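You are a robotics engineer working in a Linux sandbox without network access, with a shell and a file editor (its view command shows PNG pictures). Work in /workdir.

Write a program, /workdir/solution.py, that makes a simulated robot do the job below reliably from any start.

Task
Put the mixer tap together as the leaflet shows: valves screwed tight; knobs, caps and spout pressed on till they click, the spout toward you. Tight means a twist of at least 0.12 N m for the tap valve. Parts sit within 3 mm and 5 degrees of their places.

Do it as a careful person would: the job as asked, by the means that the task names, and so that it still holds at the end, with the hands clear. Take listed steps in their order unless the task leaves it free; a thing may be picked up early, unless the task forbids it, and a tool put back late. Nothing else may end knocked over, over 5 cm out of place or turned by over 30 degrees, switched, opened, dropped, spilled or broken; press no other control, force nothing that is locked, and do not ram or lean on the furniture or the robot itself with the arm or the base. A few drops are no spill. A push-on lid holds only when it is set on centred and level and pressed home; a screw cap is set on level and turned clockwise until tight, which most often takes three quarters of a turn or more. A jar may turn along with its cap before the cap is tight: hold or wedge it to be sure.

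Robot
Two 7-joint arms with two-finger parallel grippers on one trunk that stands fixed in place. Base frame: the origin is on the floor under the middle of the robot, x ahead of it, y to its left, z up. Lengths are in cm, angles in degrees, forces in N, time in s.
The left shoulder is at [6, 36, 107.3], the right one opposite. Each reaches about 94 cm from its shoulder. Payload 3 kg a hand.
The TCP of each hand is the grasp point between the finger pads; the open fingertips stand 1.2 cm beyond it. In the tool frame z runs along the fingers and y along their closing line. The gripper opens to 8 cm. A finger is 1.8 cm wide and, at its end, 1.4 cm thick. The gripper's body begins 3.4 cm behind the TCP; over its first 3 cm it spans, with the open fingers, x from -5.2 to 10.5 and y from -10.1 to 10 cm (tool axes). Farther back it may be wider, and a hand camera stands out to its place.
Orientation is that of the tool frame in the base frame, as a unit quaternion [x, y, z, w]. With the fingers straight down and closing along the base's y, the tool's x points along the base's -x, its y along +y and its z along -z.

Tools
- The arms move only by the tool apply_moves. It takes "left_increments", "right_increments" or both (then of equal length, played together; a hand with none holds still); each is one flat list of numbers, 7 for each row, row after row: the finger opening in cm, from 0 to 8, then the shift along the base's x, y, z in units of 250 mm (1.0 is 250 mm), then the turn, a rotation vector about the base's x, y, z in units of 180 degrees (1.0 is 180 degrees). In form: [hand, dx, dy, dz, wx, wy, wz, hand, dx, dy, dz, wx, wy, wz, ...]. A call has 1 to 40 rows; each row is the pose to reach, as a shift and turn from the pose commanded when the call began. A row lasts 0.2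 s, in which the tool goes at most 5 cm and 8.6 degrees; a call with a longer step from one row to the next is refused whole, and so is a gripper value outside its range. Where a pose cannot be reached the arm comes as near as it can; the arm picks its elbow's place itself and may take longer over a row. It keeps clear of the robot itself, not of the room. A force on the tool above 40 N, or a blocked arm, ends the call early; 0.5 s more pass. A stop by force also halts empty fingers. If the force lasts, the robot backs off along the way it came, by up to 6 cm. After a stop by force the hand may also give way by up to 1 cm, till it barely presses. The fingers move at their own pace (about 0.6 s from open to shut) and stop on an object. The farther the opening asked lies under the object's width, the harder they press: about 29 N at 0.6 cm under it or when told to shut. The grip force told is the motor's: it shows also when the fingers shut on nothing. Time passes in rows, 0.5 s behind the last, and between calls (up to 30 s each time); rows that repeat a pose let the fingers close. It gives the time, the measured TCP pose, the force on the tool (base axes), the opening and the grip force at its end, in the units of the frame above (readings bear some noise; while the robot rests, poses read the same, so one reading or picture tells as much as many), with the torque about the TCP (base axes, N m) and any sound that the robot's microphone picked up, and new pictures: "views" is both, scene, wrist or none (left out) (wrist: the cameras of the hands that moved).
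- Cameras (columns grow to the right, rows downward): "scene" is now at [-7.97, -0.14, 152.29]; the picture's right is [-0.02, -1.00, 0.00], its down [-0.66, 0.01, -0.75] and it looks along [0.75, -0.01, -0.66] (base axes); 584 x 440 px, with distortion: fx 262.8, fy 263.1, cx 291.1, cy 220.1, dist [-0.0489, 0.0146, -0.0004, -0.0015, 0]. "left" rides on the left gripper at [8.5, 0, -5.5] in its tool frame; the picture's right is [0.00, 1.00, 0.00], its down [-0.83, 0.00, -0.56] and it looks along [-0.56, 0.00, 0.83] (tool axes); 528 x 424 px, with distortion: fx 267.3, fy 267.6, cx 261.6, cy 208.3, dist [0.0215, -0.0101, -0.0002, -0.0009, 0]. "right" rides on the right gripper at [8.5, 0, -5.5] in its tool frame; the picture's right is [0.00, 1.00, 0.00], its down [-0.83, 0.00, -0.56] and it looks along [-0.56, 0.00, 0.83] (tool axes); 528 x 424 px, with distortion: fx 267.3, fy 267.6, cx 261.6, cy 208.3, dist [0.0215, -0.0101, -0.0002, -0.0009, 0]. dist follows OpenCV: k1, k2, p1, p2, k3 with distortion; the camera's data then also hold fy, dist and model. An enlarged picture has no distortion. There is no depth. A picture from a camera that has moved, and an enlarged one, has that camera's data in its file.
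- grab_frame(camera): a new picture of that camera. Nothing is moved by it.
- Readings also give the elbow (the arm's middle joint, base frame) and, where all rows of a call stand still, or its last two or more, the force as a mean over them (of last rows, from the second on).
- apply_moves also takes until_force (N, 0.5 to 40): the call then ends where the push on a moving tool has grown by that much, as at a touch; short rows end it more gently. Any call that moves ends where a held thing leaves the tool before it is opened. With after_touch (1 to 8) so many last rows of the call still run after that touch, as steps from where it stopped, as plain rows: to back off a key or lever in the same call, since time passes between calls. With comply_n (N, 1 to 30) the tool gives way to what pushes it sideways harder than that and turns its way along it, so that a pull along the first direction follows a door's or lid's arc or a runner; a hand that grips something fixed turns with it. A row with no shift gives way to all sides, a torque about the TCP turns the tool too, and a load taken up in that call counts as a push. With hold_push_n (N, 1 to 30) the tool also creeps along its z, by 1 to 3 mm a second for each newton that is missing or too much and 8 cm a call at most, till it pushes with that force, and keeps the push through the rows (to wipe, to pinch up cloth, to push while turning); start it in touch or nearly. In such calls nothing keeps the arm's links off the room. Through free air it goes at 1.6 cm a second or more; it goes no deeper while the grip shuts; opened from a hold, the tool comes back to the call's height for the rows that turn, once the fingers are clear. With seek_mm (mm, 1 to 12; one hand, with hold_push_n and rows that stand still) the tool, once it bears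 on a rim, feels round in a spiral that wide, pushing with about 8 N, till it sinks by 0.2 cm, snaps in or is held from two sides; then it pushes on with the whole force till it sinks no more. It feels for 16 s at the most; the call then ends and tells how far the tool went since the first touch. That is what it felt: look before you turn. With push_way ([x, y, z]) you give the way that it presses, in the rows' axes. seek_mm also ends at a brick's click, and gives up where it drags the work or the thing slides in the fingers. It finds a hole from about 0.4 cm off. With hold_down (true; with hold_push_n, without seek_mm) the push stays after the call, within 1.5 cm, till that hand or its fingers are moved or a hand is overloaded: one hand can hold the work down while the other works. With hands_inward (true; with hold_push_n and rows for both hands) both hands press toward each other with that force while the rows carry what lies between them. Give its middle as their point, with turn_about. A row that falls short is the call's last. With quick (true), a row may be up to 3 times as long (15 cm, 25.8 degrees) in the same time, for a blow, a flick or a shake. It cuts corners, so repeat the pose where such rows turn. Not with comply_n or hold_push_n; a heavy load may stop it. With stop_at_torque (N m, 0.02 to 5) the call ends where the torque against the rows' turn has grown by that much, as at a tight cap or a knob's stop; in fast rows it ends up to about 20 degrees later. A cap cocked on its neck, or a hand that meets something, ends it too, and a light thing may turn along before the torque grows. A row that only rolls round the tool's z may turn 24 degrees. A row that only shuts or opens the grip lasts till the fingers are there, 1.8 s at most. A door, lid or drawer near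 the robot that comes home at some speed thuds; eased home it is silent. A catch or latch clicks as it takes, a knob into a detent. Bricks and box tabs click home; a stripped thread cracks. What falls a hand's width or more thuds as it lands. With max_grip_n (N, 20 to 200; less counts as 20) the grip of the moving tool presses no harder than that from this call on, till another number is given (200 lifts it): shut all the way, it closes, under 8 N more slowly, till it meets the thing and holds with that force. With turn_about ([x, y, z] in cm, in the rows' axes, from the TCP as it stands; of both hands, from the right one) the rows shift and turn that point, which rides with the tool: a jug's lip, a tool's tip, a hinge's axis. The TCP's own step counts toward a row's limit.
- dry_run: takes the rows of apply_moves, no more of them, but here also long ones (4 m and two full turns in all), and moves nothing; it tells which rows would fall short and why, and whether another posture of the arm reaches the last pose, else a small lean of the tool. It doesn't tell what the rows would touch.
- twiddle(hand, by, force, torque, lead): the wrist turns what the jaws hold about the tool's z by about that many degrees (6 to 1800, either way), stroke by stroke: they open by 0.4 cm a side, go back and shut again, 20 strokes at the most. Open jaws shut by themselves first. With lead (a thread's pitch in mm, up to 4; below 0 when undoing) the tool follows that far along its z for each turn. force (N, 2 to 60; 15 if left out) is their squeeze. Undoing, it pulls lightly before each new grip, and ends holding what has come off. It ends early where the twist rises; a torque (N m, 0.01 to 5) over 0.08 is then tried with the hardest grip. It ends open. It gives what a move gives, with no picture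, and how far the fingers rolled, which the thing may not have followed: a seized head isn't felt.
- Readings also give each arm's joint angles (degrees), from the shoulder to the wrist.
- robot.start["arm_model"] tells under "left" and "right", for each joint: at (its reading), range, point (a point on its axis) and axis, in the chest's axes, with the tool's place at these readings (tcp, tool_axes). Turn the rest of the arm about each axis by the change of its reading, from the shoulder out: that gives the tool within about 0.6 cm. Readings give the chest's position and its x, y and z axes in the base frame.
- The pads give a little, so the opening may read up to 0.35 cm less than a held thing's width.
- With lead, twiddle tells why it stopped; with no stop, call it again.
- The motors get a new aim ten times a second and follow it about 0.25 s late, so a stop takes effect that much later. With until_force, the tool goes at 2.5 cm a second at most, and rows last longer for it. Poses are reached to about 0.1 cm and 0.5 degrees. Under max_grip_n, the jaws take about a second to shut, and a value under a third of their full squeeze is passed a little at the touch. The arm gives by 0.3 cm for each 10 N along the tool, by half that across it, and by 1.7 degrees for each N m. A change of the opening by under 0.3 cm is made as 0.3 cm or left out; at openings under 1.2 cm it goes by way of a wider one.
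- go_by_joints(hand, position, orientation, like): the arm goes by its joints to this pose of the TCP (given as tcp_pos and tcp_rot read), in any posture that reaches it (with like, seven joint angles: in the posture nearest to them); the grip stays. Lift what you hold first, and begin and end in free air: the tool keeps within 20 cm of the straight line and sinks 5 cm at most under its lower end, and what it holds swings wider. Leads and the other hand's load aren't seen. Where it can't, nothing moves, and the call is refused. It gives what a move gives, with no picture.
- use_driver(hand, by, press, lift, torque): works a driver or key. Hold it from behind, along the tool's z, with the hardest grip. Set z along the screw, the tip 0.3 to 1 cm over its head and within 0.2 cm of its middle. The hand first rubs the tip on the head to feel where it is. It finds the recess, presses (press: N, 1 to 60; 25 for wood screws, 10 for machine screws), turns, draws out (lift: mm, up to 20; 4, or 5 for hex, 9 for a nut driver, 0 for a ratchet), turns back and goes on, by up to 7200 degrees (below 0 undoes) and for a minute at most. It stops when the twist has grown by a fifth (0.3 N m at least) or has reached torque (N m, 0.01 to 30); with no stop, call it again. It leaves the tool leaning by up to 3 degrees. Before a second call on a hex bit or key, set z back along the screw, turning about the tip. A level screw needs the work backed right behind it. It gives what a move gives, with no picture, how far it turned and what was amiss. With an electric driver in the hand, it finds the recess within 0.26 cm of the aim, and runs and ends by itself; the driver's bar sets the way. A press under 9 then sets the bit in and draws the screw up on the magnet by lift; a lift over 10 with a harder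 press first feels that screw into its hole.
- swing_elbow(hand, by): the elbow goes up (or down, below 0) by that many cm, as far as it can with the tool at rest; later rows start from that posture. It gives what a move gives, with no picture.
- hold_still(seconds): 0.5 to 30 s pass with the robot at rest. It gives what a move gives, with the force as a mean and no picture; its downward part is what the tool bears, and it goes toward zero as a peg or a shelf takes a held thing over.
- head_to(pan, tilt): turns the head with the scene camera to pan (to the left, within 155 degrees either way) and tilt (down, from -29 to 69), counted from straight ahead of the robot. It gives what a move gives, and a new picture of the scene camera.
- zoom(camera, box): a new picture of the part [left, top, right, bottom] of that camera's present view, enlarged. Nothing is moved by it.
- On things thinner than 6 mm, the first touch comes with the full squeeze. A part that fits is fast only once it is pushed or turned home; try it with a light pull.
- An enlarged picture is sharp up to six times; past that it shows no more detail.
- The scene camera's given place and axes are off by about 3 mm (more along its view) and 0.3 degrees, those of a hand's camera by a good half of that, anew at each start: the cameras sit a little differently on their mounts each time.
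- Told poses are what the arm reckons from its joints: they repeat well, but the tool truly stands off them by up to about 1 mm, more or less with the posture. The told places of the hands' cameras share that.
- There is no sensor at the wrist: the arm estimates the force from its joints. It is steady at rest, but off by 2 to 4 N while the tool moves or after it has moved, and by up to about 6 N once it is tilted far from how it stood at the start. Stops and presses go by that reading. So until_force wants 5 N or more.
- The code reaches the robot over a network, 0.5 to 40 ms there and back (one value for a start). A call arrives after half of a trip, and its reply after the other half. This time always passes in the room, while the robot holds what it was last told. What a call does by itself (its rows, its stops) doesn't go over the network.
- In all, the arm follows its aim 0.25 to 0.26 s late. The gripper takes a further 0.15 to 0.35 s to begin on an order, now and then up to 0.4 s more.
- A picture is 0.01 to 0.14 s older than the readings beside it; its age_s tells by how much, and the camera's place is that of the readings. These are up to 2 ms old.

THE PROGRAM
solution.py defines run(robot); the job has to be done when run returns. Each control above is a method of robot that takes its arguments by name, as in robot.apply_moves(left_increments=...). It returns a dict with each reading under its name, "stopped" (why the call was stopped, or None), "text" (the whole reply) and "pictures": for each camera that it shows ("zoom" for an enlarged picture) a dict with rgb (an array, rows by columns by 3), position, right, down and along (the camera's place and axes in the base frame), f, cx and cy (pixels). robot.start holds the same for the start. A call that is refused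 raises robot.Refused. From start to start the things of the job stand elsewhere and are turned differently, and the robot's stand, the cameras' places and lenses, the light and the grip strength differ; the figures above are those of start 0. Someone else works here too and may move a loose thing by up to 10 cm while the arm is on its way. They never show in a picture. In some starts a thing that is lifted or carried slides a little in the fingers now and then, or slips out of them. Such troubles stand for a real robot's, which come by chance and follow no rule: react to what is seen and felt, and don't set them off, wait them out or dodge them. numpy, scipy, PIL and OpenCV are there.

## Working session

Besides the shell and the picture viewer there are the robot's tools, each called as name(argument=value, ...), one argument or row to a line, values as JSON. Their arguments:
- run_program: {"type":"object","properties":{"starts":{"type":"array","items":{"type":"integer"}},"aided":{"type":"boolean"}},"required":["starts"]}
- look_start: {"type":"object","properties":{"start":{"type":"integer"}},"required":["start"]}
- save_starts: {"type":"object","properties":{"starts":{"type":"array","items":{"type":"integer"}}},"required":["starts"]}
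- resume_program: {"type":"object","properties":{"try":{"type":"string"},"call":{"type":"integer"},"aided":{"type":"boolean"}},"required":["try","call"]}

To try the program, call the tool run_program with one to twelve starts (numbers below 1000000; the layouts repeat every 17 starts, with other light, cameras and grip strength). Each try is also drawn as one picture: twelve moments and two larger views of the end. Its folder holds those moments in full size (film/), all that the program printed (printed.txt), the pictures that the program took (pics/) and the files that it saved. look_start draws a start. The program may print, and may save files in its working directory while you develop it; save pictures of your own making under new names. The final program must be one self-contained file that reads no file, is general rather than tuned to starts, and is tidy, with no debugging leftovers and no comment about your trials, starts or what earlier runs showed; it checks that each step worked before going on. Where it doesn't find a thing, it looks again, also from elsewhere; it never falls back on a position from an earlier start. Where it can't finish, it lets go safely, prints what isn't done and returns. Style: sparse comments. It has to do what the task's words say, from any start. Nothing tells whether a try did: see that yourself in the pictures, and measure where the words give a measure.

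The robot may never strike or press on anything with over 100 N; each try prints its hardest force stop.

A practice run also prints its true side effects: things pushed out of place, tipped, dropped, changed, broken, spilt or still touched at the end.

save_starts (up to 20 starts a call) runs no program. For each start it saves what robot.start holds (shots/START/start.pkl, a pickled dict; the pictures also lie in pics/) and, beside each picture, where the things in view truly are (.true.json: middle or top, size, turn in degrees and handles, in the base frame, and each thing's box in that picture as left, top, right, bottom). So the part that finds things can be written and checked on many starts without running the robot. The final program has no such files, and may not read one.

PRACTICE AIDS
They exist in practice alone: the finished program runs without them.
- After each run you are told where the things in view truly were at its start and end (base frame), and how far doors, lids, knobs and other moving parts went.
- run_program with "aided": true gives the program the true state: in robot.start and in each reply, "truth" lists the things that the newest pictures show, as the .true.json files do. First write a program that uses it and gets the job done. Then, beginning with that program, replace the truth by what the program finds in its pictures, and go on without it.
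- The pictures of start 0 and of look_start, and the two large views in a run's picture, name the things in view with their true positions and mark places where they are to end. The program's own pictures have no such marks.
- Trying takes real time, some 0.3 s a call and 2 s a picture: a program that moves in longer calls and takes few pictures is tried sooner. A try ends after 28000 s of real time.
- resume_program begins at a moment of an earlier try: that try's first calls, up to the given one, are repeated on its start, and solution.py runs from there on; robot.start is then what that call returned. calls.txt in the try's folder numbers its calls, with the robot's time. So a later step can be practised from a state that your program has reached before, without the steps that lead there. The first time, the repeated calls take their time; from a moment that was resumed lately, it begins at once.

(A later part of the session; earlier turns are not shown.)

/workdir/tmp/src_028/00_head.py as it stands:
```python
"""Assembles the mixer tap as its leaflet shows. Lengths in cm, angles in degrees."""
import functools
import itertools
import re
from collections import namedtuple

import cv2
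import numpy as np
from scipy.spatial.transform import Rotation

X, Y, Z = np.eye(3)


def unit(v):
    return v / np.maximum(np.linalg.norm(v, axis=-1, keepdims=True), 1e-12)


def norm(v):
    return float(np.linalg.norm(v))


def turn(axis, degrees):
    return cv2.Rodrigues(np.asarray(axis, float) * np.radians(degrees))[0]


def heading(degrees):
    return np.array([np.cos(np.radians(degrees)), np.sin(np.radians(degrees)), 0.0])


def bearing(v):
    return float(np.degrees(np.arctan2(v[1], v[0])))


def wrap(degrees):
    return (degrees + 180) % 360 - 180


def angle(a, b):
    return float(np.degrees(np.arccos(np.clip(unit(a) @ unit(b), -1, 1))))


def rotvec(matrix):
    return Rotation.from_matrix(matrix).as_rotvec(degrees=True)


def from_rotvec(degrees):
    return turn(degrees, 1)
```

```bash
cd /workdir && cat src/00_head.py src/05_dev.py src/10_view.py src/20_solid.py src/22_fit.py
```

```text
"""Assembles the mixer tap as its leaflet shows. Lengths in cm, angles in degrees."""
import contextlib
import functools
import itertools
import re
from collections import namedtuple

import cv2
import numpy as np
from scipy.spatial.transform import Rotation

X, Y, Z = np.eye(3)


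def unit(v):
    return v / np.maximum(np.linalg.norm(v, axis=-1, keepdims=True), 1e-12)


def norm(v):
    return float(np.linalg.norm(v))


def turn(axis, degrees):
    return cv2.Rodrigues(np.asarray(axis, float) * np.radians(degrees))[0]


def heading(degrees):
    return np.array([np.cos(np.radians(degrees)), np.sin(np.radians(degrees)), 0.0])


def bearing(v):
    return float(np.degrees(np.arctan2(v[1], v[0])))


def wrap(degrees):
    return (degrees + 180) % 360 - 180


def angle(a, b):
    return float(np.degrees(np.arccos(np.clip(unit(a) @ unit(b), -1, 1))))


def rotvec(matrix):
    return Rotation.from_matrix(matrix).as_rotvec(degrees=True)


def from_rotvec(degrees):
    return turn(degrees, 1)
import time as _time
np.set_printoptions(precision=3, suppress=True, linewidth=200)
_N = [0]
def note(*a, pics=()):
    _N[0] += 1
    with open('notes.txt', 'a') as f: print(_N[0], *[round(float(x), 3) if isinstance(x, (float, np.floating)) else x for x in a], file=f)
    ims = []
    for v, *sets in pics:
        im = np.ascontiguousarray(v.rgb.clip(0, 255).astype(np.uint8))
        for pts, col in zip(sets, ((0, 255, 255), (255, 0, 255), (0, 255, 0))):
            for u in v.project(pts):
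                if abs(u).max() < 5000: cv2.circle(im, (int(u[0] * 8), int(u[1] * 8)), 4, col, -1, cv2.LINE_AA, 3)
        ims.append(cv2.copyMakeBorder(im[:900], 0, max(0, 425 - im.shape[0]), 0, 0, 0))
    if ims:
        cv2.imwrite(f"n{_N[0]:03d}_{str(a[0]).replace(' ', '_')}.jpg", np.hstack(ims)[..., ::-1], [1, 88])
def drawn(views, shape, pose):
    return [(v, pose.apply(outline(v, shape, pose, 0.12)[0])) for v in views]
def brief(r):
    return [l[:170] for l in r['text'].split('\n') if not any(l.startswith(k) for k in ('left_','right_','chest','head','time_s','truth','left joints','right joints'))]
def tru(hand, kind, near):
    T = [t for t in hand.readings.get('truth') or [] if t['name'] == kind.name]
    if not T: return ''
    t = min(T, key=lambda t: norm(t['centre'] - near.p)); return f"TRUE d{(t['centre'] - near.apply(kind.middle if kind is not SPOUT else [4.35, 0, 7.8])).round(2)} tilt {t['tilt']}"
_T0 = _time.time()
import resource as _res
def hand_time(job): return f"q={[int(h.reading('joint angles')[2]) for h in job.hands]} mb={_res.getrusage(0).ru_maxrss//1024} t={job.hands[0].readings['time_s']:.0f} real={_time.time() - _T0:.0f} cpu={_time.process_time():.0f}"
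# ---------------------------------------------------------------- pictures

# Colours as the shift of log(red / green) and log(blue / green) from the table's wood.
PAINTS = {"wood": (0, 0), "grey": (-0.19, 0.26), "red": (0.6, 0.16), "blue": (-0.42, 0.72),
          "green": (-0.52, -0.14), "brass": (0.06, -0.4)}


class View:
    """An undistorted picture with its camera and cached edge and colour maps."""

    def __init__(self, pic):
        self.rgb = np.asarray(pic["rgb"], np.float32)
        self.pos = np.array(pic["position"], float)
        self.axes = np.array([pic["right"], pic["down"], pic["along"]], float)
        self.f = float(pic["f"])
        self.c = np.array([pic["cx"], pic["cy"]], float) - 0.5
        self.size = np.array(self.rgb.shape[1::-1])
        self.screens = []
        self.cache = {}

    def blocked(self, pts):
        """Which points lie behind one of the screens: (pose, shape) of things in the way."""
        hidden = np.zeros(len(pts), bool)
        for pose, shape in self.screens:
            hidden |= shape.hides(pose.local(pts), pose.local(self.pos))
        return hidden

    def project(self, pts):
        v = (pts - self.pos) @ self.axes.T
        return self.f * v[..., :2] / np.maximum(v[..., 2:], 1e-3) + self.c

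    def on_level(self, px, z):
        d = (np.asarray(px, float) - self.c) / self.f @ self.axes[:2] + self.axes[2]
        return self.pos + d * ((z - self.pos[2]) / np.minimum(d[..., 2:], -1e-3))

    def scale(self, point):
        return self.f / max((point - self.pos) @ self.axes[2], 1e-3)

    def inside(self, px, margin=2):
        return np.all((px > margin) & (px < self.size - 1 - margin), axis=-1)

    def log(self, blur):
        key = ("log", blur)
        if key not in self.cache:
            self.cache[key] = np.log(cv2.GaussianBlur(self.rgb, (0, 0), blur) + 14)
        return self.cache[key]

    def field(self, blur):
        """Edge direction as a doubled angle, with a strength that saturates at one."""
        key = ("field", blur)
        if key not in self.cache:
            img = self.log(blur)
            mean = img.mean(2, keepdims=True)
            img = mean + 2 * (img - mean)
            gx = cv2.Sobel(img, cv2.CV_32F, 1, 0, scale=blur / 8)
            gy = cv2.Sobel(img, cv2.CV_32F, 0, 1, scale=blur / 8)
            xx, yy, xy = (gx * gx).sum(2), (gy * gy).sum(2), (gx * gy).sum(2)
            total = xx + yy + 1e-9
            ridge = np.sqrt(total)
            peak = cv2.dilate(ridge, np.ones((2 * int(round(1.5 * blur)) + 1,) * 2, np.uint8))
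            gain = (ridge / peak) ** 2 / (total + 0.04 ** 2)
            self.cache[key] = np.dstack([(xx - yy) * gain, 2 * xy * gain])
        return self.cache[key]

    def paint(self, colour):
        """A mask of the pixels that have this colour."""
        if colour not in self.cache:
            img = self.log(1.0)
            tint, light = img[..., ::2] - img[..., 1:2], img.mean(2)
            woody = (np.abs(tint - [0.22, -0.31]) < [0.15, 0.17]).all(2)
            known = woody.mean() > 0.1
            tint -= np.median(tint[woody], axis=0) if known else np.float32([0.22, -0.29])
            light = light - (np.median(light[woody]) if known else 4.8)
            nearest = np.argmin([((tint - np.float32(p)) ** 2).sum(2) for p in PAINTS.values()], axis=0)
            nearest[self.rgb.max(2) == 0] = len(PAINTS)
            masks = {name: nearest == i for i, name in enumerate(PAINTS)}
            around = cv2.morphologyEx(light, cv2.MORPH_CLOSE, np.ones((41, 41), np.uint8))
            masks["black"] = (nearest <= 1) & (light < around - 0.35) & (light < -0.25)
            masks["white"] = masks["grey"] & ~masks["black"]
            self.cache.update({name: mask.astype(np.float32) for name, mask in masks.items()})
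        return self.cache[colour]

    def painted(self, colour, pts):
        """The share of the points that show this colour."""
        return sample(self.paint(colour), self.project(pts)).mean(-1)

    def normals(self, pts, tangents):
        d = self.project(pts + 0.01 * tangents) - self.project(pts)
        return unit(np.stack([-d[..., 1], d[..., 0]], -1))

    def support(self, pts, tangents, blur, shifts=np.zeros((1, 3))):
        """How well the picture shows an edge at each model point, from -1 to 1, for each shift."""
        n = self.normals(pts, tangents)
        e = sample(self.field(max(1, round(2 * blur) / 2)), self.project(pts + shifts[:, None]))
        return e[..., 0] * (n[..., 0] ** 2 - n[..., 1] ** 2) + e[..., 1] * 2 * n[..., 0] * n[..., 1]

    def snap(self, pts, tangents, reach):
        """The nearest strong edge across each model point: pixel, normal, weight."""
        px, n = self.project(pts), self.normals(pts, tangents)
        t = np.arange(-reach - 1, reach + 1.01, 0.5)
        along = np.stack([-n[:, 1], n[:, 0]], -1)
        line = px[:, None] + t[:, None] * n[:, None]
        img = self.cache.setdefault("root", np.sqrt(cv2.GaussianBlur(self.rgb, (0, 0), 0.8) + 14))
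        prof = sum(sample(img, line + k * along[:, None]) for k in (-1.5, 0, 1.5)) / 3
        g = np.linalg.norm(prof[:, 2:] - prof[:, :-2], axis=2)
        t = t[1:-1]
        peak = (g[:, 1:-1] >= g[:, 2:]) & (g[:, 1:-1] > g[:, :-2])
        k = np.argmax(g[:, 1:-1] * peak * np.exp(-(t[1:-1] / reach) ** 2), axis=1) + 1
        i = np.arange(len(px))
        a, b, c = g[i, k - 1], g[i, k], g[i, k + 1]
        offset = t[k] + 0.25 * np.clip((a - c) / np.minimum(a - 2 * b + c, -1e-9), -1, 1)
        weight = b ** 2 / (b ** 2 + 0.3 ** 2) * peak[i, k - 1] * self.inside(px, reach + 2)
        return px + offset[:, None] * n, n, weight


def panorama(tiles):
    """One picture from enlarged parts of the same view."""
    f = max(t["f"] for t in tiles)
    corners = np.array([(np.array([[0, 0], t["rgb"].shape[1::-1]]) - [t["cx"], t["cy"]]) * f / t["f"] for t in tiles])
    origin = np.floor(corners[:, 0].min(0))
    size = tuple(int(c) for c in corners[:, 1].max(0) - origin)
    rgb = np.zeros(size[::-1] + (3,), np.uint8)
    for tile, corner in zip(tiles, corners):
        k = f / tile["f"]
        warp = np.column_stack([k * np.eye(2), corner[0] - origin + (k - 1) / 2])
        cv2.warpAffine(np.ascontiguousarray(tile["rgb"], np.uint8), warp, size, rgb, borderMode=cv2.BORDER_TRANSPARENT)
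    return View(dict(tiles[0], rgb=rgb, f=f, cx=-origin[0], cy=-origin[1]))


def sample(img, px):
    flat = np.asarray(px, np.float32).reshape(-1, 2)
    count = len(flat)
    flat = np.concatenate([flat, np.zeros((1000 - count % 1000, 2), np.float32)]).reshape(-1, 1000, 2)
    out = cv2.remap(img, flat, None, cv2.INTER_LINEAR, borderMode=cv2.BORDER_CONSTANT)
    return out.reshape((-1,) + img.shape[2:])[:count].reshape(px.shape[:-1] + img.shape[2:])


def polish(items, x, slack, reach):
    """One robust least-squares step toward the edges. items: (view, x -> points and tangents)."""
    found = [view.snap(*model(x), reach) for view, model in items]
    weight = np.concatenate([f[2] for f in found])
    stiffness = np.maximum(np.asarray(slack, float), 1e-4) ** -2

    def misses(y):
        return np.concatenate([((view.project(model(y)[0]) - px) * n).sum(1)
                               for (view, model), (px, n, _) in zip(items, found)])

    r = misses(x)
    jac = np.stack([(misses(x + 1e-3 * e) - r) / 1e-3 for e in np.eye(len(x))], 1)
    step = np.zeros(len(x))
    for _ in range(5):
        w = 0.1 * weight / (1 + ((r + jac @ step) / (0.35 * reach)) ** 2)
        step = -np.linalg.solve(jac.T @ (jac * w[:, None]) + np.diag(stiffness), jac.T @ (w * r) + x * stiffness)
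    return x + step
# ---------------------------------------------------------------- shapes

def frame(axis):
    """A rotation whose third column is the given axis."""
    z = unit(np.asarray(axis, float))
    x = unit(np.cross(Y if abs(z[1]) < 0.9 else X, z))
    return np.column_stack([x, np.cross(z, x), z])


class Pose:
    """A place and an orientation; a @ b is b expressed outside of a."""

    def __init__(self, p, r=np.eye(3)):
        self.p, self.r = np.array(p, float), np.array(r, float)

    def __matmul__(self, other):
        return Pose(self.apply(other.p), self.r @ other.r)

    def __add__(self, shift):
        return Pose(self.p + shift, self.r)

    def apply(self, pts):
        return np.asarray(pts, float) @ self.r.T + self.p

    def local(self, pts):
        return (pts - self.p) @ self.r

    def inverse(self):
        return Pose(-self.p @ self.r, self.r.T)

    @property
    def axis(self):
        return self.r[:, 2]


def about(pose, point, rot):
    """The pose turned about a point."""
    return Pose(point + rot @ (pose.p - point), rot @ pose.r)


def segment(a, b, spacing):
    a, b = np.array(a, float), np.array(b, float)
    count = max(2, int(norm(b - a) / spacing))
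    return a + np.outer((np.arange(count) + 0.5) / count, b - a), np.tile(unit(b - a), (count, 1))


def joined(pieces):
    return tuple(np.concatenate(column) for column in zip(*pieces))


class Solid:
    """A turned shape from its closed (radius, height) profile; a third entry marks a soft corner."""
    CELL = 0.01

    def __init__(self, *profile):
        self.profile = np.array([p[:2] for p in profile], float)
        self.sharp = np.array([len(p) == 2 and p[0] > 0 for p in profile])
        self.radius, self.top = self.profile.max(0)
        self.foot, self.middle = self.profile[:, 1].min(), self.top / 2 * Z
        cells = np.round((self.profile - [0, self.foot]) / self.CELL).astype(np.int32) + [0, 4]
        mask = np.zeros(cells.max(0)[::-1] + 5, np.uint8)
        cv2.fillPoly(mask, [cells], 1)
        self.mask = cv2.erode(mask, np.ones((3, 3), np.uint8)).astype(bool)

    def contains(self, pts):
        r = np.hypot(pts[..., 0], pts[..., 1]) / self.CELL + 0.5
        h = (pts[..., 2] - self.foot) / self.CELL + 4.5
        rows, cols = self.mask.shape
        return self.mask[np.clip(h, 0, rows - 1).astype(int), np.clip(r, 0, cols - 1).astype(int)]

    def hides(self, pts, eye):
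        steps = np.concatenate([np.arange(0.03, 0.5, 0.03), np.arange(0.5, 7, 0.08)])
        return self.contains(pts[:, None] + steps[:, None] * unit(eye - pts)[:, None]).any(1)

    def lines(self, eye, spacing):
        """Creases and silhouettes as pieces of (points, tangents)."""
        pieces = []
        for i, (r, h) in enumerate(self.profile):
            if self.sharp[i]:
                a = np.linspace(0, 2 * np.pi, max(10, int(2 * np.pi * r / spacing)), endpoint=False)
                c, s = np.cos(a), np.sin(a)
                pieces.append((np.stack([r * c, r * s, h + 0 * a], 1), np.stack([-s, c, 0 * a], 1)))
            j = (i + 1) % len(self.profile)
            r2, h2 = self.profile[j]
            if h2 - h > 0.25 and r > 0 and (self.sharp[i] or self.sharp[j] or abs(unit(eye)[2]) < 0.5):
                cos = (r + (r2 - r) / (h2 - h) * (eye[2] - h)) / max(np.hypot(*eye[:2]), 1e-6)
                for side in (-1, 1) if abs(cos) < 0.97 else ():
                    out = heading(bearing(eye) + side * np.degrees(np.arccos(cos)))
                    pieces.append(segment(r * out + h * Z, r2 * out + h2 * Z, spacing))
        return pieces

    def edges(self, eye, spacing):
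        """Edge points that show from the eye, with their tangents, in the shape's own axes."""
        pts, tangents = joined(self.lines(eye, spacing))
        shown = ~self.hides(pts, eye)
        return pts[shown], tangents[shown]

    def section(self):
        """The corners of the narrowest cut through the axis."""
        return np.vstack([self.profile, self.profile * [-1, 1]])

    def skin(self):
        """Points all over the surface."""
        ring = np.vstack([segment([*a, 0], [*b, 0], 0.25)[0]
                          for a, b in zip(self.profile, np.roll(self.profile, 1, 0))] +
                         [np.pad(self.profile, ((0, 0), (0, 1)))])
        return np.vstack([np.outer(ring[:, 0], heading(a)) + np.outer(ring[:, 1], Z) for a in range(0, 360, 10)])


class Nut(Solid):
    """A turned shape with a hexagonal stretch whose flats face along y."""

    def __init__(self, flats, low, high, *profile):
        super().__init__(*profile)
        self.flats, self.span = flats, (low, high)

    def contains(self, pts):
        across = np.abs(pts @ np.array([heading(a) for a in (30, 90, 150)]).T).max(-1)
        between = (pts[..., 2] > self.span[0]) & (pts[..., 2] < self.span[1] - 0.01)
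        return super().contains(pts) | (between & (across < self.flats / 2 - 0.01))

    def section(self):
        return np.vstack([super().section(), list(itertools.product((-self.flats / 2, self.flats / 2), self.span))])

    def skin(self):
        corner, (low, high) = self.flats / np.sqrt(3), self.span
        return np.vstack([super().skin(), Solid((0, low), (corner, low), (corner, high), (0, high)).skin()])

    def lines(self, eye, spacing):
        corners = [self.flats / np.sqrt(3) * heading(a) for a in range(0, 420, 60)]
        low, high = (h * Z for h in self.span)
        pieces = super().lines(eye, spacing)
        for a, b in zip(corners, corners[1:]):
            pieces += [segment(a + low, a + high, spacing), segment(a + high, b + high, spacing)]
        return pieces


class SwanNeck(Solid):
    """A turned foot with a tube that rises from it and arches over toward x."""

    def __init__(self, bore, rise, bend, outlet, *profile):
        super().__init__(*profile)
        self.tube, self.rise, self.bend = bore, rise, bend
        self.middle = np.array([bend, 0, (rise + bend + bore) / 2])
        a = np.radians(np.arange(0, 181, 3))
        arch = (np.stack([bend - bend * np.cos(a), 0 * a, rise + bend * np.sin(a)], 1),
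                np.stack([np.sin(a), 0 * a, np.cos(a)], 1))
        self.spine = joined([segment(self.top * Z, rise * Z, 0.25), arch,
                             segment([2 * bend, 0, rise], [2 * bend, 0, outlet], 0.25)])

    def lines(self, eye, spacing):
        pts, tangents = self.spine
        side = self.tube * unit(np.cross(tangents, eye - pts))
        return super().lines(eye, spacing) + [(pts + side, tangents), (pts - side, tangents)]

    def hides(self, pts, eye):
        ray, to = unit(eye - pts), self.spine[0] - pts[:, None]
        along = np.maximum((to * ray[:, None]).sum(2), 0)
        gap = np.linalg.norm(to - along[..., None] * ray[:, None], axis=2).min(1)
        return super().hides(pts, eye) | (gap < 0.9 * self.tube)

    def skin(self):
        pts, tangents = self.spine
        return np.vstack([super().skin()] + [pts + 1.1 * self.tube * (c * Y + s * np.cross(tangents, Y))
                                             for c, s, _ in map(heading, range(0, 360, 20))])


class Squashed:
    """A soft shape pressed together along its y."""

    def __init__(self, shape, share):
        self.shape, self.scale = shape, np.array([1, share, 1])
        self.radius, self.top = shape.radius, shape.top

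    def edges(self, eye, spacing):
        pts, tangents = self.shape.edges(eye / self.scale, spacing)
        return pts * self.scale, unit(tangents * self.scale)

    def hides(self, pts, eye):
        return self.shape.hides(pts / self.scale, eye / self.scale)


class Blocks:
    """Boxes given by their low and high corners."""

    def __init__(self, boxes):
        self.boxes = np.array(boxes, float)

    def edges(self, eye, spacing):
        return np.zeros((0, 3)), np.zeros((0, 3))

    def hides(self, pts, eye):
        ray = (eye - pts)[:, None, None] + 1e-9
        crossings = np.sort((self.boxes - pts[:, None, None]) / ray, axis=2)
        enter, leave = crossings[:, :, 0].max(2), crossings[:, :, 1].min(2)
        return ((enter < leave) & (leave > 0) & (enter < 1)).any(1)


class Group:
    """Shapes fixed to each other, each with its offset."""

    def __init__(self, *members):
        self.members = [(np.array(offset, float), shape) for offset, shape in members]

    def edges(self, eye, spacing):
        pieces = []
        for offset, shape in self.members:
            pts, tangents = shape.edges(eye - offset, spacing)
            pieces.append((pts + offset, tangents))
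        pts, tangents = joined(pieces)
        shown = ~self.hides(pts, eye)
        return pts[shown], tangents[shown]

    def hides(self, pts, eye):
        return np.any([shape.hides(pts - offset, eye - offset) for offset, shape in self.members], axis=0)
def outline(view, shape, pose, spacing):
    """The shape's edge points that the view can show, in the shape's axes."""
    pts, tangents = shape.edges(pose.local(view.pos), spacing)
    world = pose.apply(pts)
    shown = view.inside(view.project(world)) & ~view.blocked(world)
    return pts[shown], tangents[shown]


def grid(*spans, step):
    return np.array(list(itertools.product(*[np.arange(-s, s + 1e-6, step) if s else [0.0] for s in spans])))


def search(views, shape, poses, shifts, blur, bonus=0.0, spacing=0.25):
    """The best of the given poses and shifts, with its share of supported edge."""
    best = -1.0, poses[0]
    for pose in poses:
        total, count = np.zeros(len(shifts)), 0
        for view in views:
            pts, tangents = outline(view, shape, pose, spacing)
            if len(pts):
                total += view.support(pose.apply(pts), tangents @ pose.r.T, blur * view.scale(pose.p), shifts).sum(1)
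                count += len(pts)
        total = total / max(count, 1) + bonus
        k = np.argmax(total)
        if count > 8 and total[k] > best[0]:
            best = total[k], pose + shifts[k]
    return best


def refine(views, shape, pose, slack, basis=np.eye(3), reaches=(6, 4, 3, 2)):
    """The fitted pose and its support. slack: play in shift and turn along the basis' axes."""
    def moved(x):
        return Pose(pose.p + basis @ x[:3], from_rotvec(basis @ x[3:]) @ pose.r)

    def model(pts, tangents):
        return lambda x: (moved(x).apply(pts), tangents @ moved(x).r.T)

    x = np.zeros(6)
    for reach in reaches:
        shown = [(view, outline(view, shape, moved(x), 0.1)) for view in views]
        items = [(view, model(*edges)) for view, edges in shown if len(edges[0]) > 8]
        if not items:
            return 0.0, pose
        x = polish(items, x, slack, reach)
    return float(np.concatenate([view.support(*m(x), 1.5)[0] for view, m in items]).mean()), moved(x)
```

```bash
cd /workdir && cat src/25_parts.py src/27_find.py
```

```text
# ---------------------------------------------------------------- the kit
# Heights count from a part's foot, and on the tap and the rack from the table.

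BOARD, BODY, SIDE, CENTRE, LIP = 3.0, 5.6, 7.4, 9.8, 0.3
SPREAD, DOTS = 7.6, 3.7
RACK, RIDGE, SOCKET, SOCKET_FLOOR = 1.4, 2.2, 3.3, 1.2


def post(radius, height):
    return Solid((0, -height), (radius, -height, 0), (radius, -0.09), (radius - 0.09, 0), (1.1, 0),
                 (1.1, LIP), (1.045, LIP), (0.96, 0.14), (0.96, -1.3, 0), (0, -1.3))


def seat(side):
    """The middle of a post's shoulder in the tap's axes: x to the back, y to the red side."""
    return np.array([0, side * SPREAD, SIDE if side else CENTRE])


def dot(side):
    return np.array([-DOTS, side * SPREAD, BOARD])


SIDE_POST, CENTRE_POST = post(1.6, SIDE - BODY), post(1.5, CENTRE - BODY)
DOT = Solid((0, 0), (0.65, 0, 0), (0.65, 0.02), (0, 0.02))
TAP = Group((seat(0), CENTRE_POST), *((seat(s), SIDE_POST) for s in (1, -1)), *((dot(s), DOT) for s in (1, -1)),
            (0 * Z, Blocks([((-4.7, -11.4, 0), (4.7, 11.4, BOARD - 0.02)), ((-2.4, -9, 0), (2.4, 9, BODY - 0.1))])))
SPOUT_STAND = Solid((0, RACK), (2.2, RACK), (2.2, SOCKET), (1.5, SOCKET), (1.5, 4.48), (0.95, 4.95), (0.89, 4.96, 0),
                    (0.89, 11, 0), (0, 11))


def spread(pts, count):
    """So many of the points, each as far as can be from those before it."""
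    chosen, gap = [], np.linalg.norm(pts - pts.mean(0), axis=1)
    for _ in range(count):
        chosen.append(pts[np.argmax(gap)])
        gap = np.minimum(gap, np.linalg.norm(pts - chosen[-1], axis=1))
    return np.array(chosen)


class Kind:
    """A sort of part. tips: the fingertips' height on it in a grip from above; holds: the pads' from the side."""

    def __init__(self, name, colour, tips, holds, shape):
        self.name, self.colour, self.tips, self.holds, self.shape = name, colour, tips, holds, shape
        self.skin = shape.skin()
        self.soft = colour == "black"
        self.middle = shape.middle
        self.size = np.linalg.norm(self.skin - self.middle, axis=1).max()

    def patch(self, rest):
        """Points that show the part's colour; chrome mirrors the table except where it faces up."""
        height = self.skin @ rest.r[2]
        if self.colour == "grey":
            return spread(self.skin[height > height.max() - (1.3 if self is SPOUT else 0.45)], 130)
        return spread(self.skin[self.skin[:, 2] > (0.45 if self is JUMPER else 0.15)], 130)

    def laid(self, rot):
        """The pose in this orientation with the middle over the origin and the lowest point on the table."""
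        return Pose([*-(rot @ self.middle)[:2], -(self.skin @ rot[2]).min()], rot)

    def rests(self):
        """The poses in which it can lie on a table, the most upright first."""
        if self is SPOUT:
            return [self.laid(turn(Y, 93) @ turn(Z, a)) for a in (90, -90)]
        hull = cv2.approxPolyDP(cv2.convexHull(self.shape.section().astype(np.float32)), 0.03, True)[:, 0].astype(float)
        weight = np.array([0, np.average(self.skin[:, 2], weights=np.hypot(*self.skin[:, :2].T))])
        poses = []
        for a, b in zip(hull, np.roll(hull, -1, 0)):
            along = unit(b - a)
            up = unit(weight - a - along * ((weight - a) @ along))
            if norm(b - a) > 0.55 and 0 < (weight - a) @ along < norm(b - a) and up[0] < 1e-3:
                rot = turn(Y, angle(np.array([up[0], 0, up[1]]), Z))
                poses.append(Pose([-(rot @ self.middle)[0], 0, -a @ up], rot))
        return sorted((p for p in poses if not self.two_ended or p.axis[2] > -0.5), key=lambda p: -p.axis[2])

    @property
    def two_ended(self):
        return self is INSERT or self.shape is O_RING

    def rest_near(self, tilt):
        return min(self.rests, key=lambda rest: abs(angle(rest.axis, Z) - tilt))

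    @property
    def usual_rest(self):
        return self.rest_near(108 if self is VALVE else 0)


O_RING = Solid((1.15, 0.1), (1.24, 0), (1.41, 0), (1.51, 0.1), (1.51, 0.3), (1.41, 0.4), (1.24, 0.4), (1.15, 0.3))
BUTTON = Solid((0, 0), (0.89, 0, 0), (0.97, 0.09), (0.97, 0.68, 0), (1.3, 0.68), (1.3, 1.29), (1.1, 1.5), (0, 1.5))

INSERT = Kind("flow insert", "green", 0.8, (1.5, 1.8), Solid(
    (0, 0), (0.79, 0), (0.88, 0.09), (0.88, 1.51), (0.79, 1.6), (0, 1.6)))
COLLAR = Kind("spout collar", "grey", 0.2, (0.2,), Solid(
    (1.56, 0, 0), (2.3, 0), (2.3, 0.7), (2.0, 1.3), (1.56, 1.3)))
JUMPER = Kind("washer jumper", "brass", 1.6, (0.1,), Solid(
    (0, 0), (0.79, 0, 0), (0.855, 0.065), (0.855, 0.4), (0.855, 0.65), (0.3, 0.65, 0), (0.3, 2.83), (0.23, 2.9),
    (0, 2.9)))
SEAL = Kind("valve seal", "black", 0.03, (), O_RING)
RING = Kind("spout ring", "white", 0.03, (), O_RING)
VALVE = Kind("tap valve", "brass", 3.1, (2.08,), Nut(
    2.2, 1.06, 2.3, (0, 1.5), (0.37, 1.5, 0), (0.37, 0.2), (0.55, 0), (0.82, 0), (0.92, 0.1, 0), (0.92, 0.85),
    (1.5, 0.85), (1.5, 1.06), (0.7, 1.06, 0), (0.7, 2.3), (0.7, 2.88, 0), (0.63, 2.95), (0.4, 2.95, 0),
    (0.4, 4.4), (0.3, 4.5), (0, 4.5)))
SHROUD = Kind("valve shroud", "grey", 2.0, (0.7, 1.4), Solid(
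    (1.9, 0, 0), (2.1, 0), (1.985, 3.85), (1.795, 4.2), (0.765, 4.2), (0.765, 4.1, 0), (1.8, 4.0, 0)))
KNOB = Kind("tap knob", "grey", 0.9, (0.4, 1.0), Solid(
    (0, 1.2), (0.43, 1.2, 0), (0.43, 0.15), (0.58, 0), (2.0, 0), (2.22, 0.35, 0), (2.22, 2.65, 0), (2.0, 3.1),
    (1.135, 3.1), (1.03, 3.0), (1.03, 2.5, 0), (0, 2.5)))
RED_CAP = Kind("red index cap", "red", 0.72, (0.6,), BUTTON)
BLUE_CAP = Kind("blue index cap", "blue", 0.72, (0.6,), BUTTON)
SPOUT = Kind("swan-neck spout", "grey", 12.5, (5.5, 7.5), SwanNeck(
    0.89, 10.0, 4.5, 7.7, (0, 0), (0.7, 0, 0), (0.9, 0.25), (0.9, 2.1, 0), (1.5, 2.1), (1.5, 3.28), (0.95, 3.75),
    (0, 3.75)))
CAPS = RED_CAP, BLUE_CAP
KIT = [INSERT, COLLAR, JUMPER, JUMPER, SEAL, SEAL, RING, VALVE, VALVE,
       SHROUD, SHROUD, KNOB, KNOB, RED_CAP, BLUE_CAP, SPOUT]
# ---------------------------------------------------------------- finding things

def circle(radius, count=12):
    return radius * np.array([heading(a) for a in np.arange(count) * 360 / count])


def find_tap(view):
    """The tap's pose from the brass mouths of its side posts and the dots beside them, or None."""
    mask = cv2.morphologyEx(view.paint("brass").astype(np.uint8), cv2.MORPH_CLOSE, np.ones((7, 7), np.uint8))
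    _, _, stats, _ = cv2.connectedComponentsWithStats(mask)
    stats = stats[1:][np.argsort(-stats[1:, 4])[:20]]
    mouths = view.on_level(stats[:, :2] + stats[:, 2:4] / 2, view.pos[2] - 1) - view.pos
    best = 0.3, None
    for (left, wide), (right, _) in itertools.permutations(zip(mouths, stats[:, 2]), 2):
        drop = 2 * SPREAD / max(norm(left - right), 1e-6)
        pose = Pose(view.pos + drop * (left + right) / 2 - (SIDE + LIP) * Z, turn(Z, bearing(left - right) - 90))
        if not 45 < pose.p[2] < 105 or not 1.2 < wide / view.scale(view.pos + drop * left) < 3.2:
            continue
        marks = [view.painted(colour, pose.apply(dot(side) + grid(1, 1, 0, step=0.25)))
                 for colour, side in (("red", 1), ("blue", -1))]
        if max(marks) > 0.08:
            sight = unit(pose.p - view.pos)
            poses = [pose @ Pose(0 * Z, turn(Z, a)) + d * sight for a in (-1.5, 0, 1.5) for d in (-2, 0, 2)]
            _, pose = search([view], TAP, poses, grid(0.5, 0.5, 0, step=0.1), 0.1)
            best = max(best, refine([view], TAP, pose, [3, 3, 3, 0, 0, 3], reaches=(4, 3, 2)), key=lambda b: b[0])
    return best[1]


def colour_fit(view, colour, pts, shifts=np.zeros((1, 3))):
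    """For each shift, a bonus for the colour being on the points and not around them."""
    inside = view.painted(colour, shifts[:, None] + pts[:45])
    if colour in ("grey", "white"):
        return 0.1 * (inside - 0.7)
    middle = pts.mean(0)
    across = frame(view.pos - middle)[:, :2]
    cells = grid(3.2, 3.2, step=0.4)
    gap = np.linalg.norm(cells[:, None] - (pts - middle) @ across, axis=2).min(1)
    halo = middle + cells[(gap > 0.45) & (gap < 1.3)] @ across.T
    return 0.6 * (inside - 0.7) - 1.5 * view.painted(colour, shifts[:, None] + halo)


def scan(view, shape, colour, patch, rests, spots):
    """Fitted (merit, pose) of a shape that rests over one of the spots, the best first."""
    least = 0.3 if colour in ("grey", "white") else 0.45
    spots = spots[view.inside(view.project(spots), 5)]
    spots = spots[view.painted(colour, spots[:, None] + np.vstack([r.apply(patch[:12]) for r in rests[::4]])) > 0.15]
    spots = spots[view.painted("wood", spots[:, None] + circle(shape.radius + 1)) > 0.3]
    spots = spots[~view.blocked(spots + rests[0].apply(patch.mean(0)))]
    found = []
    for rest in rests:
        near = spots[view.painted(colour, spots[:, None] + rest.apply(patch[:45])) > least]
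        blocks = np.unique(near[:, :2] // 3, axis=0, return_inverse=True)[1].ravel()
        for block in set(blocks):
            here = near[blocks == block]
            pose = rest + here.mean(0)
            shifts = (here[:, None] - here.mean(0) + grid(0.13, 0.13, 0, step=0.13)).reshape(-1, 3)
            found.append(search([view], shape, [pose], shifts, 0.09, colour_fit(view, colour, pose.apply(patch), shifts)))
    fitted = []
    for merit, pose in sorted(found, key=lambda f: -f[0]):
        if merit > 0.17 and len(fitted) < 6 and all(norm(pose.p - p.p) > 2.5 for _, p in fitted):
            if shown_share(view, shape, pose) > 0.5:
                support, pose = settle([view], shape, pose, 0.2, (3, 2, 2))
                merit = support * shown_share(view, shape, pose) + colour_fit(view, colour, pose.apply(patch))[0]
                fitted.append((merit, pose))
    return sorted(fitted, key=lambda f: -f[0])


def shown_share(view, shape, pose):
    """One if the view shows most of the shape's edges, less if it doesn't."""
    whole = len(shape.edges(pose.local(view.pos), 0.4)[0])
    return min(1.0, len(outline(view, shape, pose, 0.4)[0]) / (0.8 * whole + 1e-9))


def settle(views, shape, pose, span, reaches=(6, 4, 3, 2), lift=0.05):
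    """Fits a shape that rests on something level and lies within span of the pose."""
    rolls = range(0, 60, 12) if isinstance(shape, Nut) else (0,)
    turns = (0,) if angle(pose.axis, Z) % 177 < 3 and not isinstance(shape, SwanNeck) else (-6, 0, 6)
    poses = [about(pose, pose.apply(shape.middle), turn(Z, a) @ turn(pose.axis, roll)) for a in turns for roll in rolls]
    step = max(0.04, span / 22)
    _, pose = search(views, shape, poses, grid(span, span, 0, step=step), step)
    return refine(views, shape, pose, [1, 1, lift, 0, 0, 8], reaches=reaches)


def turned(rest, step=12):
    """A resting pose in all the headings that look different."""
    return [Pose(0 * Z, turn(Z, a)) @ rest for a in (range(0, 360, step) if abs(rest.axis[2]) < 0.99 else (0,))]


def find_racked_spout(view, spots):
    found = []
    for _, stand in scan(view, SPOUT_STAND, "grey", circle(1.2, 12) + 4.7 * Z, [Pose(0 * Z)], spots)[:3]:
        poses = [Pose(stand.p + SOCKET_FLOOR * Z, turn(Z, a) @ turn(Y, 2)) for a in range(0, 360, 5)]
        _, pose = search([view], SPOUT.shape, poses, grid(0.1, 0.1, 0, step=0.1), 0.15)
        found.append(refine([view], SPOUT.shape, pose, [0.2, 0.2, 0.05, 2, 2, 8]))
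    return found


def find_parts(view, kind, levels, fallen=False):
    """Where the picture shows a kind of part, as (merit, pose). levels: spots on the table, then on higher tops."""
    found = find_racked_spout(view, levels[0]) if kind is SPOUT else []
    tries = list(itertools.product(kind.rests, levels)) if fallen else []
    if kind.shape is O_RING:
        tries.append((Pose(RIDGE * Z), levels[0]))
    elif not fallen and kind is not SPOUT:
        tries.append((kind.usual_rest, levels[0]))
    for rest, spots in tries:
        found += scan(view, kind.shape, kind.colour, kind.patch(rest), turned(rest, 6 if kind is SPOUT else 12), spots)
    return sorted(found, key=lambda f: -f[0])


def locate(views, kind, rough, levels):
    """The support and pose of a part near a rough pose, whether it stands, lies or leans."""
    shape, middle = kind.shape, rough.apply(kind.middle)

    def judged(support, pose, trust=1.0):
        tint = np.mean([view.painted(kind.colour, pose.apply(kind.patch(pose))) for view in views])
        return trust * support * np.mean([shown_share(v, shape, pose) for v in views]) * min(1, tint / 0.4), pose

    near = [spots[np.linalg.norm((spots - middle)[:, :2], axis=1) < 2.2 + 4.5 * (kind is SPOUT)] for spots in levels]
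    poses = [rough] + [pose for view in views for _, pose in find_parts(view, kind, near, True)[:4]]
    fits = [judged(*settle(views, shape, pose, 0.6)) for pose in poses]
    support, rough = max(fits, key=lambda fit: fit[0])
    if support < 0.5:
        middle, shifts = rough.apply(kind.middle), grid(1.2, 1.2, 0.8, step=0.2) + 0.5 * Z
        if kind is SPOUT:
            poses, shifts = [about(rough, middle, from_rotvec(w)) for w in grid(36, 36, 0, step=12)], 2 * shifts
        else:
            axes = spread(unit(grid(3.5, 3.5, 3.5, step=1)), 130)
            poses = [Pose(middle - rot @ kind.middle, rot) for rot in map(frame, axes)]
        coarse = sorted((search(views, shape, [p], shifts, 0.15, spacing=0.5) for p in poses), key=lambda f: -f[0])
        fits += [judged(*refine(views, shape, pose, [1, 1, 1, 15, 15, 15], reaches=(16, 12, 8, 6, 4, 3, 2)), 0.85)
                 for _, pose in coarse[:8]]
    support, pose = max(fits, key=lambda fit: fit[0])
    if kind.two_ended and pose.axis[2] < -0.5:
        pose = pose @ Pose(shape.top * Z, turn(Y, 180))
    return support, pose
```

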